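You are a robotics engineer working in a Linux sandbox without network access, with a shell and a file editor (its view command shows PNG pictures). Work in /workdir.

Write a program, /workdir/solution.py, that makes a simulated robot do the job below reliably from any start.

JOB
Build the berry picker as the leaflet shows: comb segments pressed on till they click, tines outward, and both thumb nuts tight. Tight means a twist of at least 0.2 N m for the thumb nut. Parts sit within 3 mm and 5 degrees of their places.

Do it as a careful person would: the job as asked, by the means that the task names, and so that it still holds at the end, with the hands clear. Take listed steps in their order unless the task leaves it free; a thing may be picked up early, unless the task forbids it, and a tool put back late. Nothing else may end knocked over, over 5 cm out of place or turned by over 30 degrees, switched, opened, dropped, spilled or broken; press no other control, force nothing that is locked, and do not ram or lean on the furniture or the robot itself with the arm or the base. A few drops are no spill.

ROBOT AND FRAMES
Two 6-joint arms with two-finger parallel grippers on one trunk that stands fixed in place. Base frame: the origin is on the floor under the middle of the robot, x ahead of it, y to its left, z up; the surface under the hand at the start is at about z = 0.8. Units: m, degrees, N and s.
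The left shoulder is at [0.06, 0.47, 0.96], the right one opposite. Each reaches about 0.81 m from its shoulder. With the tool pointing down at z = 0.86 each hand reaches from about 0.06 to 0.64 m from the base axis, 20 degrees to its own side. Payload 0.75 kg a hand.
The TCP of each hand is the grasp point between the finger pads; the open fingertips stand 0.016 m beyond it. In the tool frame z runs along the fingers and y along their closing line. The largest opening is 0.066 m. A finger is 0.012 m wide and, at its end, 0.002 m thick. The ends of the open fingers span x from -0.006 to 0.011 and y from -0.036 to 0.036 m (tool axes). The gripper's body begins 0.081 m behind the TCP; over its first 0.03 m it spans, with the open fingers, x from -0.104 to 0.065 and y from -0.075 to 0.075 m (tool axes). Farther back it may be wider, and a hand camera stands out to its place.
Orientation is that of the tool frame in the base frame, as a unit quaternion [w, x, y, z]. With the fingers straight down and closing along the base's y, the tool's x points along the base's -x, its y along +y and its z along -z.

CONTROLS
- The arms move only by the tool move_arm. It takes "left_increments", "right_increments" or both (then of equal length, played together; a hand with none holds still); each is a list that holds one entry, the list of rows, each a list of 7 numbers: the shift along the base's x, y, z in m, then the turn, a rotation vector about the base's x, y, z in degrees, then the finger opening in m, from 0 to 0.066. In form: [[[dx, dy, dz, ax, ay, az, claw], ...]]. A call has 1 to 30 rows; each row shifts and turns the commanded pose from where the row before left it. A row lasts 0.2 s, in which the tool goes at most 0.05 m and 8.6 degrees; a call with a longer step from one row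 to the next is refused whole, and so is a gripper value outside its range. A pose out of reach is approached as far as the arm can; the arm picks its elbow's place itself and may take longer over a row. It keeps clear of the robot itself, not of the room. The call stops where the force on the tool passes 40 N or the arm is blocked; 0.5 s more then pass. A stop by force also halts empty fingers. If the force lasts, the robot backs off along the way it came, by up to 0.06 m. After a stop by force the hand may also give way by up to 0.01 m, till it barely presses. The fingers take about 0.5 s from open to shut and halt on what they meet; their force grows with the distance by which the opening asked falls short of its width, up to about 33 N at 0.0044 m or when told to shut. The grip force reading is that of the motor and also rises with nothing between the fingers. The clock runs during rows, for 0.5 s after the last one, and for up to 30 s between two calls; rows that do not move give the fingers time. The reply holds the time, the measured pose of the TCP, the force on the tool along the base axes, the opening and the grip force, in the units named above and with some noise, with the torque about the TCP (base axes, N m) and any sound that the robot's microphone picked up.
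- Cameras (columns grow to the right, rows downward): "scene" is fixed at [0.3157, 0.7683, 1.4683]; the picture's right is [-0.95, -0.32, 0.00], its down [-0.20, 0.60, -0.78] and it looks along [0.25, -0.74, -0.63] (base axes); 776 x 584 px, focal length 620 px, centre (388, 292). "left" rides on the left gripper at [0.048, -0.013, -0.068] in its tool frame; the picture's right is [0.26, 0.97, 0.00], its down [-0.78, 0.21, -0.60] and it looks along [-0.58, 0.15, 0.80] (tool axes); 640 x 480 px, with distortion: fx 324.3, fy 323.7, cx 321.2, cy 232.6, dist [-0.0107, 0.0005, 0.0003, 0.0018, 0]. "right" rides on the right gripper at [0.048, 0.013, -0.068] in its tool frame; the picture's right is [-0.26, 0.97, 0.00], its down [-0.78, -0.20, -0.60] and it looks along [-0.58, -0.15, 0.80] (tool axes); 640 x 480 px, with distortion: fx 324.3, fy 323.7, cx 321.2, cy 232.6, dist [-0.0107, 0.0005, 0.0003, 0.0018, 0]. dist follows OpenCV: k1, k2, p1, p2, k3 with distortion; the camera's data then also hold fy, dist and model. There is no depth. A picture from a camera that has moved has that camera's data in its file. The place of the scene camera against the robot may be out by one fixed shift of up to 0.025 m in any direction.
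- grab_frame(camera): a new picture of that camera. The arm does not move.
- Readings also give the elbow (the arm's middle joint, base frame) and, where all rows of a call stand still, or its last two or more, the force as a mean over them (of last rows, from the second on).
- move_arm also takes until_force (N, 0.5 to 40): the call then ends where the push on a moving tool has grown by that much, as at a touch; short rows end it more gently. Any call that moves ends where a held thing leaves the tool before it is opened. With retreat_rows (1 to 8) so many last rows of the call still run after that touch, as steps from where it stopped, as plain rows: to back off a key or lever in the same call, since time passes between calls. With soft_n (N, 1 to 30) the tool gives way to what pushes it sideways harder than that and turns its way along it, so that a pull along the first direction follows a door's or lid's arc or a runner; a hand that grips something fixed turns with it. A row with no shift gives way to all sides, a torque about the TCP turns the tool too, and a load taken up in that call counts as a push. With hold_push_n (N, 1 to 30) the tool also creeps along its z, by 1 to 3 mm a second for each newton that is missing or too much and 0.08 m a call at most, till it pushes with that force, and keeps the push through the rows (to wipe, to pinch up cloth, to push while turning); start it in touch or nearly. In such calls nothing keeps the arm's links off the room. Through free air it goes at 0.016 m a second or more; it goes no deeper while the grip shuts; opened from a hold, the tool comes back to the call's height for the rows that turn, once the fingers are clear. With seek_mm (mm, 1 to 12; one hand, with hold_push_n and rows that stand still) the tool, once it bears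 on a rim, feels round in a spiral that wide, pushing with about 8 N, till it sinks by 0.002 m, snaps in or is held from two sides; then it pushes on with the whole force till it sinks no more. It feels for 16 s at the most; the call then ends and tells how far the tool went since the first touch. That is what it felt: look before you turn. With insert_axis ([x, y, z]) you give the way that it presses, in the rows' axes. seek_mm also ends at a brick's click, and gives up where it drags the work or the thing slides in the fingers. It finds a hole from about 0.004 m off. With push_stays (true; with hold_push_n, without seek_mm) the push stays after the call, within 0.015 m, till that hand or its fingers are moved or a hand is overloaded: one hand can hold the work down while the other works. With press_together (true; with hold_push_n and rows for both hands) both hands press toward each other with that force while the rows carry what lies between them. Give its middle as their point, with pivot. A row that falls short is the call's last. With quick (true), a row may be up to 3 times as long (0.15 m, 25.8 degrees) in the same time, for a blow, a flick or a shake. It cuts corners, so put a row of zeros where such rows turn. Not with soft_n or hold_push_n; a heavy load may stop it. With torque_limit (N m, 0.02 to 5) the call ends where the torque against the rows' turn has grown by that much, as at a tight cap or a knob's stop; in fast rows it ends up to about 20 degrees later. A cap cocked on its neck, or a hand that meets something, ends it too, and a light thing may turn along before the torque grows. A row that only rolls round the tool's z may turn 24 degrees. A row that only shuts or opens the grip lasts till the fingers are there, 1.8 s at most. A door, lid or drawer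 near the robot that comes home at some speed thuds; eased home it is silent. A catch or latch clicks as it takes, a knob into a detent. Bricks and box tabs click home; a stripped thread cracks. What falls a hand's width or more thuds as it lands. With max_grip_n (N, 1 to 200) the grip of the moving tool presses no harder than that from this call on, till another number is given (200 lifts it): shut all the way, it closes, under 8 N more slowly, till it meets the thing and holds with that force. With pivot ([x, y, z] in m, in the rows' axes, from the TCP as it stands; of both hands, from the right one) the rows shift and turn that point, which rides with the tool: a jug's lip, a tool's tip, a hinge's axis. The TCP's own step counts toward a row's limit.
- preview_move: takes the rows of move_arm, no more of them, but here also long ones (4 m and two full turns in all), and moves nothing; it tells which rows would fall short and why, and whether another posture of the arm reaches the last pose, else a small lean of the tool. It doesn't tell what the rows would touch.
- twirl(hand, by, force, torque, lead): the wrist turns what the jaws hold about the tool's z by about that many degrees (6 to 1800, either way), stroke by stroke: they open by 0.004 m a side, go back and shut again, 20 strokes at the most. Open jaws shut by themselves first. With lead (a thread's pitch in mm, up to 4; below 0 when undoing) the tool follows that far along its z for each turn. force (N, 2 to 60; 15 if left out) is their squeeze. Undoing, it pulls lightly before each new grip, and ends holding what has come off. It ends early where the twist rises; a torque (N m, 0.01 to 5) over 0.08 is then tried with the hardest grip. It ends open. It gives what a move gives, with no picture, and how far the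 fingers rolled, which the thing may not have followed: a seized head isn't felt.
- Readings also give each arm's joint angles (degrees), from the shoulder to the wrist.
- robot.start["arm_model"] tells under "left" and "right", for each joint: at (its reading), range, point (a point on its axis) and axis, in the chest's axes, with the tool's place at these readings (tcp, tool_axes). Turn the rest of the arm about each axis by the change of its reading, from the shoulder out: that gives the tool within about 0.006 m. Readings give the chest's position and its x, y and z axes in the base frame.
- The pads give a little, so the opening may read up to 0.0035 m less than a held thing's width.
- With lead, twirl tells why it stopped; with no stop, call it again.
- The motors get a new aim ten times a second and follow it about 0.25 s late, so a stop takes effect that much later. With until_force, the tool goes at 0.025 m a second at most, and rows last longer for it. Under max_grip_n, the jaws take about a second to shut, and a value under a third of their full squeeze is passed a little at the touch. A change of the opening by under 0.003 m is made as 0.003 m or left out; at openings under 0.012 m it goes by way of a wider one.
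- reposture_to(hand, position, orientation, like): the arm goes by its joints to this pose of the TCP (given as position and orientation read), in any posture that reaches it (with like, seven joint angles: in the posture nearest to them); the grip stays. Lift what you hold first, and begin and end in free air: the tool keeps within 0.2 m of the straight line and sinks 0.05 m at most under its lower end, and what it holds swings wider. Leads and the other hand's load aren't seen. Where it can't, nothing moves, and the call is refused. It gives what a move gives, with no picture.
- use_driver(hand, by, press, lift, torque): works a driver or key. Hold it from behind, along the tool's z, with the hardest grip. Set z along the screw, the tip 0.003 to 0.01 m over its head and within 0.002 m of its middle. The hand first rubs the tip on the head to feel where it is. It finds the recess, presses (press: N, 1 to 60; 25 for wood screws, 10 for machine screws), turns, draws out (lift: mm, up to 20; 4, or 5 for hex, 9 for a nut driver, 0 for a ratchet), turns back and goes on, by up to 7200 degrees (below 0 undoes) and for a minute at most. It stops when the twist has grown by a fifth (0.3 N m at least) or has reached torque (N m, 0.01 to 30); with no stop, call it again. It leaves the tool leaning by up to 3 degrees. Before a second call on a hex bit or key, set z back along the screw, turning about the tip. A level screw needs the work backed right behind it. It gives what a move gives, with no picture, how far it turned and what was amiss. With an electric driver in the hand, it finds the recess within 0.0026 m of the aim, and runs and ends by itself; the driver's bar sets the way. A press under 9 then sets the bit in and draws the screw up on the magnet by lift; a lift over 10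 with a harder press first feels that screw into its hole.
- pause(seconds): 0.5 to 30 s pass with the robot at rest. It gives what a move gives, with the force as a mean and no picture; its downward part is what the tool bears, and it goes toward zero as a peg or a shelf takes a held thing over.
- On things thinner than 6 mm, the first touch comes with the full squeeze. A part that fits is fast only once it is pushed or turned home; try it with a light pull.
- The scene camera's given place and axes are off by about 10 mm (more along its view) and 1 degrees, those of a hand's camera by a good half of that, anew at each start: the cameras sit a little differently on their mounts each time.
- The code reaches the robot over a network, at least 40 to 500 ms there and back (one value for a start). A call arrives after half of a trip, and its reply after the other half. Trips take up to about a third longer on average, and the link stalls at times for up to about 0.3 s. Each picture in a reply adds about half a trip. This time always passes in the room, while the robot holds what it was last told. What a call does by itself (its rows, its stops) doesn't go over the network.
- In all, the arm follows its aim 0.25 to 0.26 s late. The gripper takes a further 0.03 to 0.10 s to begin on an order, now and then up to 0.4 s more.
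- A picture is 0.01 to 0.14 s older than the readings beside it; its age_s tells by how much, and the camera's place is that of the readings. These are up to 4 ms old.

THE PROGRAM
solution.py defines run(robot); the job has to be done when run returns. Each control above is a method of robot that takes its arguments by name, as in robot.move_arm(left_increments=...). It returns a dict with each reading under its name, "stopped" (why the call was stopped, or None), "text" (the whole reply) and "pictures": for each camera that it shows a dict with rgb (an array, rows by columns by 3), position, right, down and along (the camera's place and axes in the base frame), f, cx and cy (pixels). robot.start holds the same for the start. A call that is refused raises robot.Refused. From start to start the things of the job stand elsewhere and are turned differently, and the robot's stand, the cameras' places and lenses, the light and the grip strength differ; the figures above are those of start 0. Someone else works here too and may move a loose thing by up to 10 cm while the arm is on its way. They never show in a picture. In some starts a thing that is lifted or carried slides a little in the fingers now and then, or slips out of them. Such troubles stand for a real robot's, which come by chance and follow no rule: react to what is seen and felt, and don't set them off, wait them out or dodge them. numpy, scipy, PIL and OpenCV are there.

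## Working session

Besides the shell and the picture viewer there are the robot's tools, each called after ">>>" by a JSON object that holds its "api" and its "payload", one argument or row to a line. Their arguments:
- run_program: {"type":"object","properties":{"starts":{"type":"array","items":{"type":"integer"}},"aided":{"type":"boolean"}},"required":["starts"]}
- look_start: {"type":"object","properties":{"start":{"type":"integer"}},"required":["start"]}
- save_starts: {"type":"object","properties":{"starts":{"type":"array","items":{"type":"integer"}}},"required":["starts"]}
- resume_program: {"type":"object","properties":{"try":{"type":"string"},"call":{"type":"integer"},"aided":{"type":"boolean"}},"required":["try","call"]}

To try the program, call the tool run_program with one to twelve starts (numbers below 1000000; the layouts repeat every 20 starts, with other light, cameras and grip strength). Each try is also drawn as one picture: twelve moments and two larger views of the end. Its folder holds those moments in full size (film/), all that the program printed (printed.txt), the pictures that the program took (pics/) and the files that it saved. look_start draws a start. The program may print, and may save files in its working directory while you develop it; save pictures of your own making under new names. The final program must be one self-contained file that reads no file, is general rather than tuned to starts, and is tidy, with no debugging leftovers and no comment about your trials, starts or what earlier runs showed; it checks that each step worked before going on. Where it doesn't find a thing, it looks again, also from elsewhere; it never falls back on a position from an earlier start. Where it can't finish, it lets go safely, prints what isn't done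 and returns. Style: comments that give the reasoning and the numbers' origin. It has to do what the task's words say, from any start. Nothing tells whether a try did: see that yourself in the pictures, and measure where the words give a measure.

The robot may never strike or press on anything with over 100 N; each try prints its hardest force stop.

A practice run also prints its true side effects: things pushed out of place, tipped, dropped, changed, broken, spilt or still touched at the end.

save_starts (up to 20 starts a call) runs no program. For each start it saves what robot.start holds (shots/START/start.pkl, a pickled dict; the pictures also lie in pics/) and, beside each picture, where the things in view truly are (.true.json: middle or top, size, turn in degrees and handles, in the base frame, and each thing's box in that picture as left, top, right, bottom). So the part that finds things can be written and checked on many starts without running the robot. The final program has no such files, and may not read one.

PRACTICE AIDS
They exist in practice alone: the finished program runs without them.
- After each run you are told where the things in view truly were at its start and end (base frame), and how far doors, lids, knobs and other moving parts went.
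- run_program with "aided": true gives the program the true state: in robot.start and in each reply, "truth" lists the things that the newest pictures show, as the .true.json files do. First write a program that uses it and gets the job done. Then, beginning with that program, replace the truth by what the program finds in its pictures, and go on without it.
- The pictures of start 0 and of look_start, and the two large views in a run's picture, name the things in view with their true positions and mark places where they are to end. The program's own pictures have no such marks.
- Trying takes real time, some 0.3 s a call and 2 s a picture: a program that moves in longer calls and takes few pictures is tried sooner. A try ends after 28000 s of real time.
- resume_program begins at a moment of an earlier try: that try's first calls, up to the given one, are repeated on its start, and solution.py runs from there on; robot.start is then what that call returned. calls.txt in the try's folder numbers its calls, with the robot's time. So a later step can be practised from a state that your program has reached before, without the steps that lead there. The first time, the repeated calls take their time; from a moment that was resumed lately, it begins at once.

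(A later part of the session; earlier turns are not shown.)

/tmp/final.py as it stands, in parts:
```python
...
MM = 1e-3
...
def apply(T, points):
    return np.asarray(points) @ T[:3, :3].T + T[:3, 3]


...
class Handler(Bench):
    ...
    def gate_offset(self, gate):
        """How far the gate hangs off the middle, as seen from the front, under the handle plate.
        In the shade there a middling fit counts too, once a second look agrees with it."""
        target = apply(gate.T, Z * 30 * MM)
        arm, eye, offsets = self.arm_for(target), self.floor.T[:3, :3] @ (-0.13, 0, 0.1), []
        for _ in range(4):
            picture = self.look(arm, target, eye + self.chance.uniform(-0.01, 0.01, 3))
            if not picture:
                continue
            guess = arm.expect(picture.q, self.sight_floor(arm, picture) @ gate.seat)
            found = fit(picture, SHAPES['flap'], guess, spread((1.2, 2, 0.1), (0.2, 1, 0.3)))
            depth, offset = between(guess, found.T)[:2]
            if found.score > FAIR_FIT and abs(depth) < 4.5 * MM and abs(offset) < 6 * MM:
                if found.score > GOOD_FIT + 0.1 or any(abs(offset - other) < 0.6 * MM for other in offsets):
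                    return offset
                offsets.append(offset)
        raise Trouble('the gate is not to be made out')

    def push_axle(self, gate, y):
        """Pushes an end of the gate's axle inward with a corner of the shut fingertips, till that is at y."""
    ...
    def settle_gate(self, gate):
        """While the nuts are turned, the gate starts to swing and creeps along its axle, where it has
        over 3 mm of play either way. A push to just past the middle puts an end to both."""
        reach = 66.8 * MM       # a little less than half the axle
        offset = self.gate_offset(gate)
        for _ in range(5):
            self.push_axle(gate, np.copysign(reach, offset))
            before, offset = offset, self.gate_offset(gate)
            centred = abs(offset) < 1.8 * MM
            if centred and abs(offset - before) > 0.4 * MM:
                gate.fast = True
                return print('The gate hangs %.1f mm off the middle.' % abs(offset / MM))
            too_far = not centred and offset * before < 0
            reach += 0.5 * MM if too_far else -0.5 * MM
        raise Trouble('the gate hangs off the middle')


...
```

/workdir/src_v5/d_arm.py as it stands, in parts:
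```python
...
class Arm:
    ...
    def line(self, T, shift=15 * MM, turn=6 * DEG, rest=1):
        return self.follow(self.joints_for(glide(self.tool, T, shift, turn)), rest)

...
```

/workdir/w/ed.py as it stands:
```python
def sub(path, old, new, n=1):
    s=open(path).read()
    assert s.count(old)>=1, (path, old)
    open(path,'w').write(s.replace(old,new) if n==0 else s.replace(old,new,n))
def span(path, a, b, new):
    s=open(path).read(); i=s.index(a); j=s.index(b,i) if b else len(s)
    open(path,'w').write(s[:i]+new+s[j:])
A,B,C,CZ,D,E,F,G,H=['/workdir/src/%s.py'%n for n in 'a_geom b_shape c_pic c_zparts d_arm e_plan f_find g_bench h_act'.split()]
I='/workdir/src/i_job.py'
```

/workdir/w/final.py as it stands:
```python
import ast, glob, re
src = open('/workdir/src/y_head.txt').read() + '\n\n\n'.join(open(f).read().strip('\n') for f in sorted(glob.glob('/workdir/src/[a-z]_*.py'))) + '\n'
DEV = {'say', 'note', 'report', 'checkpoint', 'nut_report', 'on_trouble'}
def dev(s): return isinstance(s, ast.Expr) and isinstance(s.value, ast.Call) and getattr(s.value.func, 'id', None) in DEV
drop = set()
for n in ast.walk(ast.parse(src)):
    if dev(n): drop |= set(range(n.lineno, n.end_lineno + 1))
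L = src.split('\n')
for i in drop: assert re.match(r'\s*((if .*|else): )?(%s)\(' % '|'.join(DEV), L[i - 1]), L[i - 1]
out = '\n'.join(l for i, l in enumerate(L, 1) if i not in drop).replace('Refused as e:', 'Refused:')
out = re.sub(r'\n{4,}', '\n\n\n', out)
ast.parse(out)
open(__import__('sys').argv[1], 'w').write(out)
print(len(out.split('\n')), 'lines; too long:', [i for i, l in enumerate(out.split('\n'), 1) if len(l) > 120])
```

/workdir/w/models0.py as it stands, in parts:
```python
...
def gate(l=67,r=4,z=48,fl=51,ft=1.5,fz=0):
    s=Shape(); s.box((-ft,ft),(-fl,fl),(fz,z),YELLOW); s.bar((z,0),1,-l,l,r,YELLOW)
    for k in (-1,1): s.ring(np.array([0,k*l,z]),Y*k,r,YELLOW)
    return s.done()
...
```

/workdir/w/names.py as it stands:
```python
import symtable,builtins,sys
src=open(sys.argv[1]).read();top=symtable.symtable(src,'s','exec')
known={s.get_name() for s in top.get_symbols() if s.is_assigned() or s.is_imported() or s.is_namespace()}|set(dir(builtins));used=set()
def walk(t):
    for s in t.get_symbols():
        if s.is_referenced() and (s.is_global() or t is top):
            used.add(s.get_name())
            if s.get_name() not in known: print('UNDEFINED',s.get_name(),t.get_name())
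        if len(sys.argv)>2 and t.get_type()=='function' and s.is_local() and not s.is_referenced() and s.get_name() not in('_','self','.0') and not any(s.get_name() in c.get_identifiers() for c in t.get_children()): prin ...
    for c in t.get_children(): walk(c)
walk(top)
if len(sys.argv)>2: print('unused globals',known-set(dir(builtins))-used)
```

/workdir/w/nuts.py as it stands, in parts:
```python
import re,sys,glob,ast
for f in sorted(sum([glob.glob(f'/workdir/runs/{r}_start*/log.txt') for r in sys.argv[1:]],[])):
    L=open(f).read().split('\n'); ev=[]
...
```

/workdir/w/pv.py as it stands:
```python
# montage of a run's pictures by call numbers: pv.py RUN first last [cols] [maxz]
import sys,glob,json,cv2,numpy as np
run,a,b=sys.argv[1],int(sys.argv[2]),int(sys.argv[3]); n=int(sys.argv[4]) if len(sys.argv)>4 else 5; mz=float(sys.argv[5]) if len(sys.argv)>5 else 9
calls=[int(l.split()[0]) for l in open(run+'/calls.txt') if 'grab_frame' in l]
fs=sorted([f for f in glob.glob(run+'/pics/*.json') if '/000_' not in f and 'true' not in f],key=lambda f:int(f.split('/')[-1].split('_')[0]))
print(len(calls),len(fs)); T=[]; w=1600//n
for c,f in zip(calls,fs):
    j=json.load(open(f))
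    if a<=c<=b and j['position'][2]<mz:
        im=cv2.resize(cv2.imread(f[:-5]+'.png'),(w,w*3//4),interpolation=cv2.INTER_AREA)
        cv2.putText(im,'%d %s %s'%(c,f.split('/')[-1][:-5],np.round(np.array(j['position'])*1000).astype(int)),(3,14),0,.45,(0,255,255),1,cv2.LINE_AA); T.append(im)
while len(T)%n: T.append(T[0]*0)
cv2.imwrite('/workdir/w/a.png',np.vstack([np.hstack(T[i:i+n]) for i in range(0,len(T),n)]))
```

View /workdir/w/a.png

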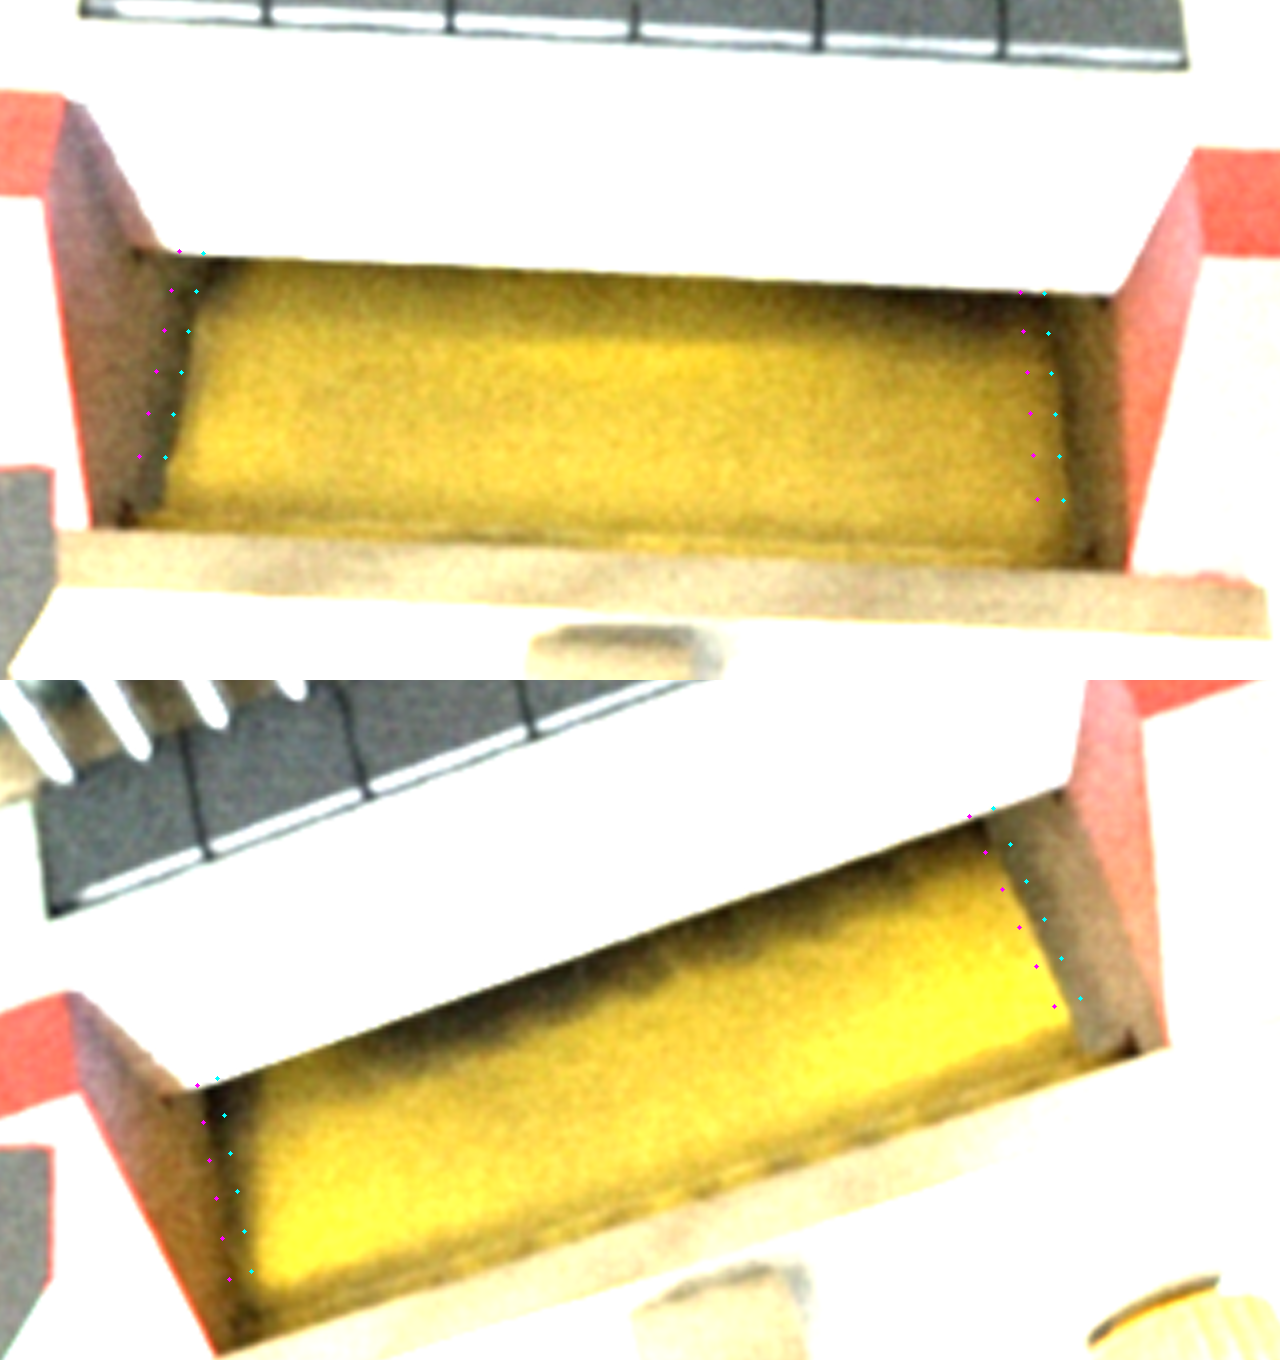

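```bash
cd /workdir; for r in 038 039 040 041 043 044 045 047; do echo $r $(ls -d runs/${r}_*/pics 2>/dev/null | wc -l) $(ls runs/${r}_*/log.txt 2>/dev/null | wc -l); done; grep -h "fit GATE" runs/*/log.txt | wc -l; grep -H -A1 "fit GATE" runs/*/log.txt | grep -v "^--" | sed -e "s/TRUTH floor.*('gate'/ gate/; s/), (.*//; s/runs\///; s/\/log.txt//" | paste - - | awk '{$1=$1; print}' | cut -c1-150 | head -150
```

```text
038 12 12
039 1 1
040 12 0
041 12 0
043 12 12
044 12 12
045 12 0
047 12 0
103
037_start120: fit GATE 0.36 n63/63 [ 0.1 1.3 0.1 0. 0.3 -0. ] 037_start120- gate, -30.0, 1.5, 19.0, 0, 0
037_start121: fit GATE 0.31 n62/62 [-0.2 -1.8 0.2 -0. 1.1 0. ] 037_start121- gate, -30.5, -1.8, 19.0, -180, 3
037_start124: fit GATE 0.24 n22/22 [ 1. -3.8 0.1 -0. -0.4 0.1] 037_start124- gate, -29.9, -3.5, 19.0, 179, 0
037_start124: fit GATE 0.22 n50/50 [ 1.3 -3.2 0.3 0. 0. -0.1] 037_start124- gate, -29.9, -3.5, 19.0, 179, 0
037_start124: fit GATE 0.23 n51/51 [ 1. -3.7 0.1 -0. -0.6 -0.1] 037_start124- gate, -29.9, -3.5, 19.0, 179, 0
037_start124: fit GATE 0.18 n50/50 [ 0.4 -3.5 -0. -0. -0.3 -0. ] 037_start124- gate, -29.9, -3.5, 19.0, 179, 0
037_start124: fit GATE 0.18 n13/13 [ 0.3 -4. 0. -0. -0.1 -0. ] 037_start124- gate, -29.9, -3.5, 19.0, 179, 0
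037_start124: fit GATE 0.31 n49/49 [ 2. -3.4 0.3 -0. -0.7 0. ] 037_start124- gate, -29.9, -3.5, 19.0, 179, 0
037_start124: fit GATE 0.29 n46/46 [-0. -1.9 0.1 -0. 0.4 -0. ] 037_start124- gate, -30.0, -1.5, 19.0, -180, 1
037_start124: fit GATE 0.37 n62/62 [ 1.1 -2. 0.1 0.1 -0.6 -0.2] 037_start124- gate, -30.0, -1.5, 19.0, -180, 1
037_start124: fit GATE 0.81 n18/18 [ 1.9 -1.9 -0. -0.1 -1.5 -0. ] 037_start124- gate, -28.9, -3.0, 19.0, -179, 0
037_start124: fit GATE 0.45 n51/51 [ 1.3 -2. 0.5 0. 0.1 -0.1] 037_start124- gate, -28.9, -2.0, 19.0, -179, 0
037_start124: fit GATE 0.35 n46/46 [ 1.4 -2. 0.1 -0. -0.9 0. ] 037_start124- gate, -28.9, -2.0, 19.0, -179, 0
037_start124: fit GATE 0.30 n33/33 [ 1.7 -1.9 0.2 -0. -0.8 0.1] 037_start124- gate, -28.9, -2.0, 19.0, -179, 0
037_start124: fit GATE 0.35 n61/61 [ 1.3 -2. 0. -0. -0.9 -0.1] 037_start124- gate, -28.9, -2.0, 19.0, -179, 0
037_start125: fit GATE 0.36 n64/64 [ 2.2 -1.5 -0.2 0. -1.8 -0.1] 037_start125- gate, -30.2, -1.9, 19.0, 180, 1
037_start127: fit GATE 0.52 n13/13 [ 0.8 -4.5 -0. -0. -0.7 -0.1] 037_start127- gate, -30.0, -4.0, 19.0, 180, 1
037_start127: fit GATE 0.45 n13/13 [ 0.5 -3.2 0. -0. -0.4 -0. ] 037_start127- gate, -29.0, -3.0, 19.0, 180, 1
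037_start127: fit GATE 0.26 n47/47 [ 1.8 -2.5 0.4 0. -0.5 -0.1] 037_start127- gate, -30.0, -3.0, 19.0, 180, 0
037_start127: fit GATE 0.21 n51/51 [ 0.7 -2.9 0.2 -0. -0. 0. ] 037_start127- gate, -30.0, -3.0, 19.0, 180, 0
037_start127: fit GATE 0.19 n34/34 [ 0.4 -2.9 0.1 -0. 0.1 -0. ] 037_start127- gate, -30.0, -3.0, 19.0, 180, 0
037_start127: fit GATE 0.48 n13/13 [ 0.6 -3. 0. -0. -0.5 -0. ] 037_start127- gate, -30.0, -3.0, 19.0, 180, 0
037_start127: fit GATE 0.00 n3/3 [0. 0. 0. 0. 0. 0.] 037_start127- gate, -30.0, -3.0, 19.0, 180, 0
037_start127: fit GATE 0.47 n13/13 [ 0.2 -3.1 -0. -0. -0. -0. ] 037_start127- gate, -30.0, -3.0, 19.0, 180, 0
037_start127: fit GATE 0.20 n50/50 [ 0.4 -2.8 0.1 0. 0.2 -0.1] 037_start127- gate, -30.0, -3.0, 19.0, 180, 0
037_start127: fit GATE 0.20 n50/50 [ 0.7 -3. 0.1 -0. -0.3 -0. ] 037_start127- gate, -30.0, -3.0, 19.0, 180, 0
037_start127: fit GATE 0.45 n64/64 [ 0. -3. 0.7 -0.1 1.3 0.2] 037_start127- gate, -30.0, -3.0, 19.0, 180, 0
037_start127: fit GATE 0.24 n50/50 [ 0.8 -2.9 0.1 -0.1 -0.4 0.1] 037_start127- gate, -30.0, -3.0, 19.0, 180, 0
037_start127: fit GATE 0.49 n13/13 [ 0.5 -3. 0. -0. -0.4 -0. ] 037_start127- gate, -30.0, -3.0, 19.0, 180, 0
037_start127: fit GATE 0.40 n61/61 [ 0.3 -2.8 0.3 -0. 0.4 -0. ] 037_start127- gate, -30.0, -3.0, 19.0, 180, 0
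037_start127: fit GATE 0.22 n50/50 [ 0.7 -2.8 0.1 -0. -0.2 0. ] 037_start127- gate, -30.0, -3.0, 19.0, 180, 0
037_start132: fit GATE 0.30 n26/26 [ 0.1 1.1 -0. -0. 0.5 0. ] 037_start132- gate, -30.0, 1.6, 19.0, 180, 3
037_start133: fit GATE 0.18 n13/13 [ 0.1 -2.8 0. 0. 0. -0. ] 037_start133- gate, -30.1, -2.0, 19.0, 180, 1
037_start133: fit GATE 0.43 n62/62 [ 0.1 -2.4 0.4 -0. 1.1 -0. ] 037_start133- gate, -30.1, -2.0, 19.0, 180, 0
037_start133: fit GATE 0.36 n64/64 [ 2.5 -2.4 -0.1 0.1 -2.3 -0.1] 037_start133- gate, -30.1, -2.0, 19.0, 180, 1
037_start133: fit GATE 0.22 n53/53 [ 0.2 -2.5 0.1 -0. 0.3 -0. ] 037_start133- gate, -30.1, -2.0, 19.0, 180, 2
037_start133: fit GATE 0.31 n61/61 [ 0.6 -2.4 0. -0. -0.3 0. ] 037_start133- gate, -29.1, -2.0, 19.0, 180, 2
037_start133: fit GATE 0.40 n61/61 [-0.1 -2.2 0.3 0. 0.7 -0.1] 037_start133- gate, -30.1, -2.0, 19.0, 180, 0
037_start133: fit GATE 0.35 n61/61 [-0.3 -2.4 0.1 0. 0.5 -0.1] 037_start133- gate, -30.1, -2.0, 19.0, 180, 2
037_start133: fit GATE 0.33 n63/63 [ 1.6 -2.5 0. -0. -1.4 -0. ] 037_start133- gate, -29.1, -2.0, 19.0, 180, 1
037_start133: fit GATE 0.38 n60/60 [-0.9 -2.4 0.6 0.1 2.1 -0.3] 037_start133- gate, -30.1, -3.0, 19.0, 180, 1
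037_start133: fit GATE 0.21 n50/50 [ 0.4 -2.8 0. 0. -0.1 -0. ] 037_start133- gate, -29.1, -3.0, 19.0, 180, 2
037_start133: fit GATE 0.34 n32/32 [-0.1 -2.5 0. -0. 0.3 0. ] 037_start133- gate, -30.1, -3.0, 19.0, 180, 1
037_start133: fit GATE 0.33 n61/61 [ 0.1 -2.4 0. 0.1 -0. -0.2] 037_start133- gate, -30.1, -3.0, 19.0, 180, 2
037_start133: fit GATE 0.23 n50/50 [ 1.3 -2.8 0.1 -0.1 -0.8 0.1] 037_start133- gate, -30.1, -2.0, 19.0, 180, 1
037_start133: fit GATE 0.34 n60/60 [ 1.2 -2.2 -0. 0. -0.8 -0.1] 037_start133- gate, -30.1, -2.0, 19.0, 180, 0
037_start133: fit GATE 0.25 n52/52 [ 1.8 -2.5 0.1 0. -1.4 -0.1] 037_start133- gate, -29.0, -2.5, 19.0, -179, 2
037_start134: fit GATE 0.18 n50/50 [ 0.6 3.2 0.2 0. 0.3 -0.1] 037_start134- gate, -29.1, 3.0, 19.0, 0, 0
037_start134: fit GATE 0.16 n43/43 [ 1. 3. 0.2 -0. -0.2 0.1] 037_start134- gate, -29.1, 3.0, 19.0, 0, 0
037_start134: fit GATE 0.22 n49/49 [ 1. 2.8 0.3 -0.1 0.1 0.2] 037_start134- gate, -29.1, 3.0, 19.0, 0, 0
037_start134: fit GATE 0.20 n49/49 [ 1. 3. 0.2 0. -0.3 -0. ] 037_start134- gate, -29.1, 3.0, 19.0, 0, 0
037_start134: fit GATE 0.16 n50/50 [ 0.4 3.4 0. -0. -0.2 0.1] 037_start134- gate, -29.1, 3.0, 19.0, 0, 0
037_start134: fit GATE 0.00 n0/0 [0. 0. 0. 0. 0. 0.] 037_start134- gate, -29.1, 3.0, 19.0, 0, 0
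037_start134: fit GATE 0.16 n50/50 [ 1.5 2.9 0.2 -0. -0.6 0.1] 037_start134- gate, -29.1, 3.0, 19.0, 0, 0
037_start134: fit GATE 0.24 n51/51 [ 1.3 2.9 0.3 0. -0.2 -0. ] 037_start134- gate, -29.1, 3.0, 19.0, 0, 0
037_start135: fit GATE 0.25 n49/49 [ 1.3 4.2 0.3 -0. -0.3 0.1] 037_start135- gate, -29.1, 3.5, 19.0, 1, 1
037_start135: fit GATE 0.41 n49/49 [ 2.6 3.8 0.7 0. -0.5 0. ] 037_start135- gate, -29.1, 3.5, 19.0, 1, 0
037_start135: fit GATE 0.20 n40/40 [ 1.4 2.7 0.1 0. -0.7 0.1] 037_start135- gate, -29.0, 1.5, 19.0, 1, 1
037_start135: fit GATE 0.48 n62/62 [1.3 2.4 0.7 0. 0.4 0. ] 037_start135- gate, -29.0, 1.5, 19.0, 1, 1
037_start135: fit GATE 0.35 n63/63 [ 1.3 2.3 0.1 -0. -0.4 0.1] 037_start135- gate, -30.0, 2.5, 19.0, 1, 0
037_start135: fit GATE 0.40 n48/48 [ 2.4 2.1 0.6 0. -0.4 -0. ] 037_start135- gate, -30.0, 3.0, 19.0, 0, 0
037_start135: fit GATE 0.41 n63/63 [ 1.5 2.2 0.2 -0. -0.6 0.2] 037_start135- gate, -30.0, 3.0, 19.0, 0, 0
037_start135: fit GATE 0.32 n43/43 [ 1.8 2.2 0.1 0. -0.9 0. ] 037_start135- gate, -30.0, 3.0, 19.0, 0, 0
037_start135: fit GATE 0.49 n62/62 [ 1. 2.3 0.8 -0. 0.9 0.1] 037_start135- gate, -30.0, 3.0, 19.0, 0, 0
037_start135: fit GATE 0.45 n61/61 [ 0.8 2.4 0.7 -0. 1.2 0.1] 037_start135- gate, -30.0, 3.0, 19.0, 0, 0
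037_start135: fit GATE 0.29 n48/48 [ 1.3 2.4 0.2 0. -0.3 0. ] 037_start135- gate, -30.0, 3.0, 19.0, 0, 0
037_start135: fit GATE 0.34 n63/63 [ 1.3 2.3 0.2 -0. -0.2 0.1] 037_start135- gate, -30.0, 3.0, 19.0, 0, 0
037_start135: fit GATE 0.35 n63/63 [ 1.1 2.3 0.2 -0. -0.2 0.1] 037_start135- gate, -30.0, 3.0, 19.0, 0, 0
037_start135: fit GATE 0.36 n63/63 [ 1.5 2.4 0.2 -0. -0.6 0.1] 037_start135- gate, -30.0, 3.0, 19.0, 0, 0
037_start135: fit GATE 0.40 n63/63 [ 1.6 2.3 0.2 -0. -0.5 0.1] 037_start135- gate, -30.0, 2.0, 19.0, 0, 0
037_start137: fit GATE 0.17 n59/59 [ 2.4 -1.9 0. 0. -1.8 -0.1] 037_start137- gate, -29.5, -2.4, 19.0, 0, 0
037_start137: fit GATE 0.29 n47/47 [ 1.6 -2.1 0.1 0. -1. -0. ] 037_start137- gate, -29.5, -2.4, 19.0, 0, 1
037_start137: fit GATE 0.32 n64/64 [ 2.5 -0.5 0.7 -0. -0.8 -0. ] 037_start137- gate, -29.3, -0.4, 19.0, 0, 2
037_start139: fit GATE 0.28 n62/62 [ 0.8 -1.2 -0. -0. -0.6 -0. ] 037_start139- gate, -30.1, -1.0, 19.0, 180, 1
037_start139: fit GATE 0.34 n61/61 [-0.8 -0.3 0.1 0. 1.1 -0. ] 037_start139- gate, -30.1, -1.0, 19.0, 180, 0
038_start140: fit GATE 0.53 n54/54 [ 0.3 3.3 -0. -0. 0.3 0. ] 038_start140- gate, -31.2, 3.9, 19.0, 0, 2
038_start140: fit GATE 0.74 n54/54 [ 0.6 -0.2 -0. 0. 0.5 0. ] 038_start140- gate, -31.0, -0.1, 19.0, 0, 0
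038_start141: fit GATE 0.68 n51/51 [ 0.8 -2.5 0. 0. 0.4 -0. ] 038_start141- gate, -30.3, -2.4, 19.0, 180, 0
038_start141: fit GATE 0.69 n39/39 [1. 1.5 0. 0. 0.1 0. ] 038_start141- gate, -30.0, 1.6, 19.0, 180, 0
038_start145: fit GATE 0.75 n54/54 [ 0.3 -2.6 -0. 0. 0.5 -0. ] 038_start145- gate, -29.3, -3.0, 19.0, 180, 0
038_start145: fit GATE 0.81 n54/54 [0.9 0.2 0. 0. 0.1 0. ] 038_start145- gate, -29.1, 0.0, 19.0, 180, 0
038_start146: fit GATE 0.45 n54/54 [-5.2 7.2 0. 0.1 -0.7 0. ] 038_start146- gate, -29.6, 2.9, 19.0, 0, 0
038_start146: fit GATE 0.32 n54/54 [ 1.4 3.4 -0. -0.1 0.6 0. ] 038_start146- gate, -29.6, 2.9, 19.0, 0, 0
038_start146: fit GATE 0.34 n54/54 [ 1.2 3.5 0. -0. -0. 0. ] 038_start146- gate, -29.6, 2.9, 19.0, 0, 0
038_start146: fit GATE 0.42 n54/54 [ 1.3 3.5 -0. -0. 0. 0. ] 038_start146- gate, -29.6, 2.9, 19.0, 0, 0
038_start146: fit GATE 0.48 n54/54 [ 1.4 3.5 -0. -0. 0.1 0. ] 038_start146- gate, -29.6, 2.9, 19.0, 0, 0
038_start146: fit GATE 0.35 n27/27 [-0. -0.1 -0. 0. -0.1 -0. ] 038_start146- gate, -29.6, -1.2, 19.0, 0, 0
038_start147: fit GATE 0.61 n54/54 [ 2.7 -1.4 0. -0.1 -0.1 -0. ] 038_start147- gate, -28.1, -0.9, 19.0, 180, 3
038_start149: fit GATE 0.41 n51/51 [ 1.3 2.5 -0. -0. 0. 0. ] 038_start149- gate, -30.2, 2.4, 19.0, -180, 0
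038_start149: fit GATE 0.63 n54/54 [ 0.9 2.3 -0. -0.1 -0.5 0. ] 038_start149- gate, -30.2, 2.4, 19.0, -180, 3
038_start149: fit GATE 0.41 n54/54 [ 0.4 -0.1 0. 0. 0.2 0. ] 038_start149- gate, -30.1, 0.4, 19.0, -180, 0
038_start149: fit GATE 0.48 n54/54 [ 0.1 0. -0. 0. 0.3 0. ] 038_start149- gate, -31.1, 0.4, 19.0, -180, 0
038_start150: fit GATE 0.64 n54/54 [-0.7 1.8 0. 0. 0.7 0. ] 038_start150- gate, -30.2, 2.4, 19.0, 0, 3
038_start152: fit GATE 0.39 n40/40 [ 1.6 -2.7 -0. -0. 0.7 -0. ] 038_start152- gate, -28.9, -2.0, 19.0, 179, 0
038_start152: fit GATE 0.52 n54/54 [ 1.3 -2.6 0. 0. 0.7 -0. ] 038_start152- gate, -28.9, -2.0, 19.0, 179, 0
038_start152: fit GATE 0.55 n54/54 [1.8 0.9 0. 0. 0.3 0. ] 038_start152- gate, -29.1, 1.0, 19.0, 179, 0
038_start154: fit GATE 0.78 n54/54 [ 0.4 1.2 -0. -0.1 0.6 0. ] 038_start154- gate, -29.2, 1.5, 19.0, -1, 1
038_start155: fit GATE 0.45 n48/48 [ 1. -0.3 0. 0. 0.4 -0. ] 038_start155- gate, -30.6, -0.4, 19.0, 1, 3
038_start156: fit GATE 0.96 n54/54 [ 1.4 0.7 0. -0. 0.1 0. ] 038_start156- gate, -30.0, 1.5, 19.0, 179, 0
038_start158: fit GATE 0.50 n53/53 [ 1.4 1.2 0. -0. 0.9 0. ] 038_start158- gate, -29.1, 1.5, 19.0, -180, 0
039_start147: fit GATE 0.80 n54/54 [-0. -1. -0. 0. 0.7 -0. ] 039_start147- gate, -31.0, -1.3, 19.0, 180, 5
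039_start147: fit GATE 0.88 n54/54 [ 1.3 -1. 0. 0. 0.2 0. ] 039_start147- gate, -30.0, -1.1, 19.0, 180, 2
039_start147: fit GATE 0.73 n54/54 [ 1.2 1. 0. -0. 0.1 0. ] 039_start147- gate, -29.3, 0.9, 19.0, 180, 0
```

```bash
cd /workdir; python - <<'EOF'
L=[l.split() for l in open('runs/050_start3015/calls.txt')]
t=0;line=''
for l in L[:470]:
    c={'move_arm':'m','grab_frame':'G','reposture_to':'R'}[l[3]]
    if c=='G': line+=' G%s'%l[0]+('\n' if len(line.split('\n')[-1])>150 else '')
    else: line+=' %s%.1f'%(c,float(l[1])-t)
    t=float(l[1])
print(line)
EOF
```

```text
 R1.5 R1.5 m3.5 G4 m5.6 G6 m3.2 G8 m4.9 G10 m5.5 G12 m3.7 G14 m4.8 G16 m2.9 G18 m2.5 G20 m6.0 m4.0 G23 m5.6 G25 m3.2 G27 m5.1 G29 m3.9 G31 m3.7 G33 m4.0 G35
 m2.8 G37 m2.8 G39 m30.1 m6.7 m1.4 G43 m1.9 G45 R1.0 R0.9 R0.8 m1.2 m2.3 G51 m2.4 G53 m1.5 R0.9 m2.6 m1.2 m1.3 m2.0 m5.9 G61 m2.0 G63 R0.9 R0.9 R0.8 m1.3 m2.2 G69
 m7.0 m5.5 G72 m1.3 R0.9 m2.6 m1.2 m1.3 m2.0 m4.4 m6.9 m2.4 G82 m2.0 G84 R0.9 R0.9 R0.9 m1.2 m2.2 G90 m7.1 m3.2 G93 R1.3 R0.9 G96 R1.2 m1.8 m1.7 m1.6 m1.2 m1.7 G103
 m2.0 m1.6 m1.7 m1.6 m1.6 R0.8 m1.2 m1.7 G112 m2.0 m1.2 m3.5 m1.2 m1.2 m2.1 G119 m4.6 G121 m1.5 m1.1 R0.8 m2.7 m1.6 m1.6 m1.7 m1.6 m1.2 m2.5 m4.0 G133 m1.9 G135
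 R1.0 R0.8 R0.9 m1.2 m2.3 G141 m4.6 G143 R1.2 R0.9 G146 R1.3 m1.9 m1.6 m1.6 m1.3 m1.0 m2.2 G154 m7.2 m6.7 m0.8 G158 m2.0 G160 R1.0 R0.8 R0.9 m1.2 m2.3 G166 m7.1 m6.7 m1.0 G170
 m1.3 R0.8 R1.0 G174 m1.4 R0.9 R0.9 G178 R1.4 m1.8 m1.6 m1.7 m1.2 m1.3 m2.0 G186 m6.9 m4.5 G189 m1.9 G191 R1.0 R0.9 R0.8 m1.3 m2.2 G197 m4.9 G199 m1.2 R0.9 R0.9 G203
 R1.3 m1.8 m1.6 m1.6 m1.3 m1.2 m2.1 G211 m7.0 m2.0 G214 m2.0 G216 R1.0 R0.9 R0.9 m1.2 m2.2 G222 m7.3 m2.2 G225 m1.4 R0.8 R0.9 G229 R1.3 m1.9 m1.6 m1.7 m1.2 m1.1 m2.0 G237
 m7.0 m2.0 G240 m1.9 G242 R1.0 R0.8 R0.9 m1.2 m2.3 G248 m7.1 m2.4 G251 m1.3 R0.9 R0.9 G255 R1.3 m1.9 m1.6 m1.6 m1.3 m1.2 m2.0 G263 m5.2 m6.2 G266 m2.0 G268 m1.1 R0.9 R0.8 R0.9 m1.2 m2.3 G275
 m7.3 m4.8 G278 R1.6 R1.1 G281 R1.4 m1.8 G284 m2.9 m1.7 G287 m1.9 m1.3 m2.0 G291 m5.1 m6.2 G294 m2.0 G296 R0.9 R0.9 R0.9 m1.2 m2.2 G302 m4.0 G304 R1.6 R0.9 G307
 R1.6 m1.8 G310 m2.7 R0.9 R0.8 G314 m1.8 R0.8 R0.9 G318 R1.4 m1.8 G321 m2.9 m1.6 G324 m1.8 m1.2 m2.0 G328 m4.4 G330 m1.9 G332 R0.9 R0.9 R0.9 m1.2 m2.2 G338 m4.8 G340
 m1.6 R0.8 R0.9 G344 m1.8 R0.8 R0.9 G348 R1.5 m1.8 G351 m2.7 R0.9 R0.9 G355 R1.5 m1.8 G358 m2.8 m1.6 G361 m1.9 m1.3 m2.0 G365 m7.6 m2.6 m5.0 G369 m1.9 G371 R1.0 R0.9 R0.8 m1.2 m2.3 G377
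 m7.2 m6.7 m5.0 G381 m1.5 R0.9 m2.6 m1.2 m1.3 m2.0 m6.7 m5.1 m6.7 m1.1 G392 m2.0 G394 R0.9 R0.9 R0.9 m1.2 m2.3 G400 m7.1 m2.5 G403 R1.5 m1.4 m2.3 m2.4 m1.8 R0.9 R0.9 G411
 m1.7 R0.9 R0.9 G415 m1.7 R0.8 R0.9 G419 R1.5 m1.9 G422 m2.5 m1.6 G425 m1.9 m1.3 m2.0 G429 m5.6 m4.4 G432 m1.9 G434 R0.9 R0.9 R0.9 m1.2 m2.2 G440 m4.2 G442 R1.6 m1.3 m2.4 m2.4 m0.9 R0.8 R0.9 G450
 m1.7 R0.9 R0.9 G454 R1.5 m1.9 G457 m2.4 G459 m2.1 m2.1 m5.0 G463 m6.9 G465 m7.5 m2.6 G468 m2.0 G470
```

```bash
cd /workdir; python w/pv.py runs/050_start3015 100 125 4; python - <<'EOF'
exec(open('w/ed.py').read())
sub(H,'''        In the shade there a middling fit counts too, once a second look agrees with it."""
''','''        In the shade there a middling fit counts too, once a second look agrees with it.

        An edge near its wall may be lost in the dark. The flap then looks narrower, as if it hung
        deeper than the usual 1 mm, and may be farther off than it seems: by the second figure."""
''')
sub(H,'''                    return offset
''','''                    return offset, max(depth - 1 * MM, 0) * 0.6
''')
sub(H,'''        offset = self.gate_offset(gate)
        for _ in range(5):
            self.push_axle(gate, np.copysign(reach, offset))
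            before, offset = offset, self.gate_offset(gate)
            centred = abs(offset) < 1.8 * MM
            if centred and abs(offset - before) > 0.4 * MM:
                gate.fast = True
                return print('The gate hangs %.1f mm off the middle.' % abs(offset / MM))
            too_far = not centred and offset * before < 0
''','''        offset, _ = self.gate_offset(gate)
        for _ in range(5):
            self.push_axle(gate, np.copysign(reach, offset))
            before, (offset, hidden) = offset, self.gate_offset(gate)
            too_far = offset * before < 0 and abs(offset) + hidden > 1.8 * MM
            if abs(offset) < 1.8 * MM and abs(offset - before) > 0.4 * MM and not too_far:
                gate.fast = True
                return print('The gate hangs about %.1f mm off the middle.' % abs(offset / MM))
''')
EOF
python w/final.py solution.py && python w/names.py solution.py; diff w/final_v5.py solution.py
```

```text
188 188
2678 lines; too long: []
2391c2391,2394
<         In the shade there a middling fit counts too, once a second look agrees with it."""
---
>         In the shade there a middling fit counts too, once a second look agrees with it.
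> 
>         An edge near its wall may be lost in the dark. The flap then looks narrower, as if it hung
>         deeper than the usual 1 mm, and may be farther off than it seems: by the second figure."""
2403c2406
<                     return offset
---
>                     return offset, max(depth - 1 * MM, 0) * 0.6
2428c2431
<         offset = self.gate_offset(gate)
---
>         offset, _ = self.gate_offset(gate)
2431,2433c2434,2436
<             before, offset = offset, self.gate_offset(gate)
<             centred = abs(offset) < 1.8 * MM
<             if centred and abs(offset - before) > 0.4 * MM:
---
>             before, (offset, hidden) = offset, self.gate_offset(gate)
>             too_far = offset * before < 0 and abs(offset) + hidden > 1.8 * MM
>             if abs(offset) < 1.8 * MM and abs(offset - before) > 0.4 * MM and not too_far:
2435,2436c2438
<                 return print('The gate hangs %.1f mm off the middle.' % abs(offset / MM))
<             too_far = not centred and offset * before < 0
---
>                 return print('The gate hangs about %.1f mm off the middle.' % abs(offset / MM))
```

View /workdir/w/a.png

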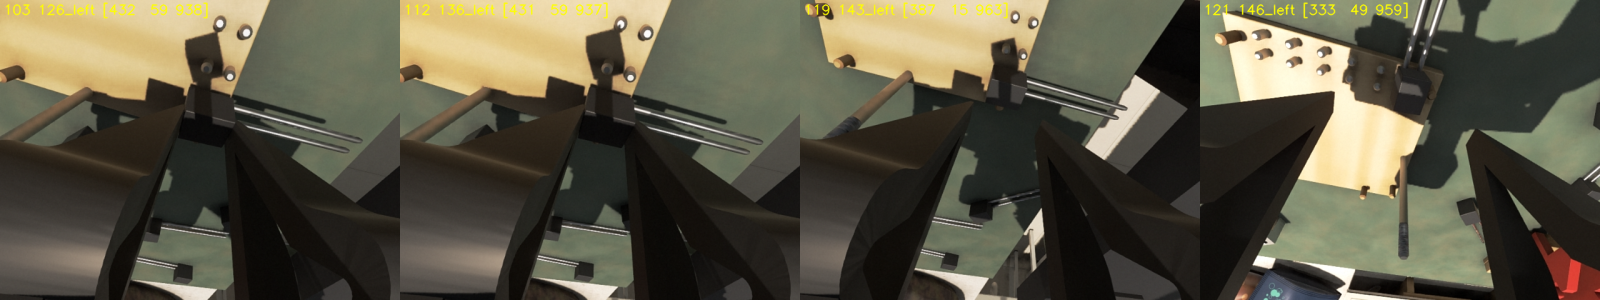

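```bash
cd /workdir; python - <<'EOF'
exec(open('w/ed.py').read())
s=open(H).read()
a=s.index('        """How far the gate hangs off the middle'); b=s.index('        target = apply(gate.T, Z * 30 * MM)')
s=s[:a]+'''        """How far the gate hangs off the middle, as seen from the front, and how much farther it may be.
        In the shade under the handle plate a middling fit counts too, once a second look agrees with it."""
'''+s[b:]
s=s.replace('''                    return offset, max(depth - 1 * MM, 0) * 0.6
''','''                    # An edge near its wall may be lost in the dark. For each mm of offset that is hidden
                    # thus, the flap looks narrower, as if it hung some 2 mm deeper than the usual 1 mm.
                    return offset, max(depth - 1 * MM, 0) / 2
''')
open(H,'w').write(s)
EOF
python w/final.py solution.py && python w/names.py solution.py; cp solution.py w/final_v6.py; cp -r src src_v6; grep -n "def gate_offset" -A58 solution.py; grep -n -i -E "say\(|note\(|truth|pickle|open\(|run [0-9]|trial|start [0-9]|checkpoint|report\(" solution.py; head -40 solution.py
```

```text
2677 lines; too long: []
2389:    def gate_offset(self, gate):
2390-        """How far the gate hangs off the middle, as seen from the front, and how much farther it may be.
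2391-        In the shade under the handle plate a middling fit counts too, once a second look agrees with it."""
2392-        target = apply(gate.T, Z * 30 * MM)
2393-        arm, eye, offsets = self.arm_for(target), self.floor.T[:3, :3] @ (-0.13, 0, 0.1), []
2394-        for _ in range(4):
2395-            picture = self.look(arm, target, eye + self.chance.uniform(-0.01, 0.01, 3))
2396-            if not picture:
2397-                continue
2398-            guess = arm.expect(picture.q, self.sight_floor(arm, picture) @ gate.seat)
2399-            found = fit(picture, SHAPES['flap'], guess, spread((1.2, 2, 0.1), (0.2, 1, 0.3)))
2400-            depth, offset = between(guess, found.T)[:2]
2401-            if found.score > FAIR_FIT and abs(depth) < 4.5 * MM and abs(offset) < 6 * MM:
2402-                if found.score > GOOD_FIT + 0.1 or any(abs(offset - other) < 0.6 * MM for other in offsets):
2403-                    # An edge near its wall may be lost in the dark. For each mm of offset that is hidden
2404-                    # thus, the flap looks narrower, as if it hung some 2 mm deeper than the usual 1 mm.
2405-                    return offset, max(depth - 1 * MM, 0) / 2
2406-                offsets.append(offset)
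2407-        raise Trouble('the gate is not to be made out')
2408-
2409-    def push_axle(self, gate, y):
2410-        """Pushes an end of the gate's axle inward with a corner of the shut fingertips, till that is at y."""
2411-        side = np.sign(y)
2412-        turn, corner = rot(-X * side * 45 * DEG) @ rot(-Z * side * 90 * DEG) @ DOWN, TIP - X * 5 * MM
2413-        home = pose(apply(gate.seat, Z * 48.5 * MM + Y * y) - turn @ corner, turn)
2414-        arm = min(self.arms, key=lambda arm: strain(arm, self.floor.T @ home))
2415-        beside, arm.grip = shifted(home, Y * side * 12 * MM), OPEN
2416-        self.go(arm, arm.joints_for(self.floor.T @ shifted(beside, (Y * side * 20 + Z * 40) * MM)))
2417-        floor = self.sight_floor(arm, arm.photo())
2418-        self.squeeze(arm, 0.0)
2419-        ramp = arm.ramp(floor @ beside, corner)
2420-        arm.poise(ramp, RAMP)
2421-        arm.step_down(ramp, 0)
2422-        arm.line(floor @ home, shift=3 * MM, rest=2)
2423-        arm.line(floor @ beside, shift=5 * MM)
2424-        self.lift(arm, 50 * MM)
2425-
2426-    def settle_gate(self, gate):
2427-        """While the nuts are turned, the gate starts to swing and creeps along its axle, where it has
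2428-        over 3 mm of play either way. A push to just past the middle puts an end to both."""
2429-        reach = 67.2 * MM       # the leaning tips meet a centred axle at about 68 mm
2430-        offset, _ = self.gate_offset(gate)
2431-        for _ in range(5):
2432-            self.push_axle(gate, np.copysign(reach, offset))
2433-            before, (offset, hidden) = offset, self.gate_offset(gate)
2434-            too_far = offset * before < 0 and abs(offset) + hidden > 1.8 * MM
2435-            if abs(offset) < 1.8 * MM and abs(offset - before) > 0.4 * MM and not too_far:
2436-                gate.fast = True
2437-                return print('The gate hangs about %.1f mm off the middle.' % abs(offset / MM))
2438-            reach += 0.5 * MM if too_far else -0.5 * MM
2439-        raise Trouble('the gate hangs off the middle')
2440-
2441-
2442-# ---------------------------------------------------------------------------
2443-# The job: the leaflet's steps, each tried till it has worked.
2444-# ---------------------------------------------------------------------------
2445-# Where the floor suits both arms best (base frame), and from how far off that makes no odds.
2446-HANDY, NEAR_ENOUGH = np.array([0.385, -0.035, 0.8]), 0.055
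2447-ATTEMPTS = 9
"""Builds the berry picker in the leaflet's order: six comb segments, the clamp bar, both sides,
the back, the gate, the handle plate (called lid here) and two thumb nuts.

The holes leave a millimetre or less of play, while the arms are read wrong by several. So all is
measured with the hands' own cameras, by fitting models of the parts' edges to their pictures:
first the floor from all round, which tells each arm's errors, then the loose parts, and before
each fitting the held part together with the floor, so that the remaining errors drop out.
Each step is checked by sight, by sound or by twist, and is tried again if it has not worked.
"""
import functools
import itertools

import cv2
import numpy as np
from scipy.optimize import linprog
from scipy.spatial import ConvexHull
from scipy.spatial.transform import Rotation

# ---------------------------------------------------------------------------
# Poses are 4 x 4 matrices; lengths in m and angles in rad unless a name or
# a factor (MM, DEG) says otherwise.
# ---------------------------------------------------------------------------
MM = 1e-3
DEG = np.pi / 180
X, Y, Z = np.eye(3)


def rot(vector):
    return cv2.Rodrigues(np.asarray(vector, float))[0]


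def rotvec(matrix):
    return Rotation.from_matrix(matrix[:3, :3]).as_rotvec()


def pose(at=(0, 0, 0), turn=None):
    T = np.eye(4)
    T[:3, 3] = at
    if turn is not None:
        T[:3, :3] = turn
```

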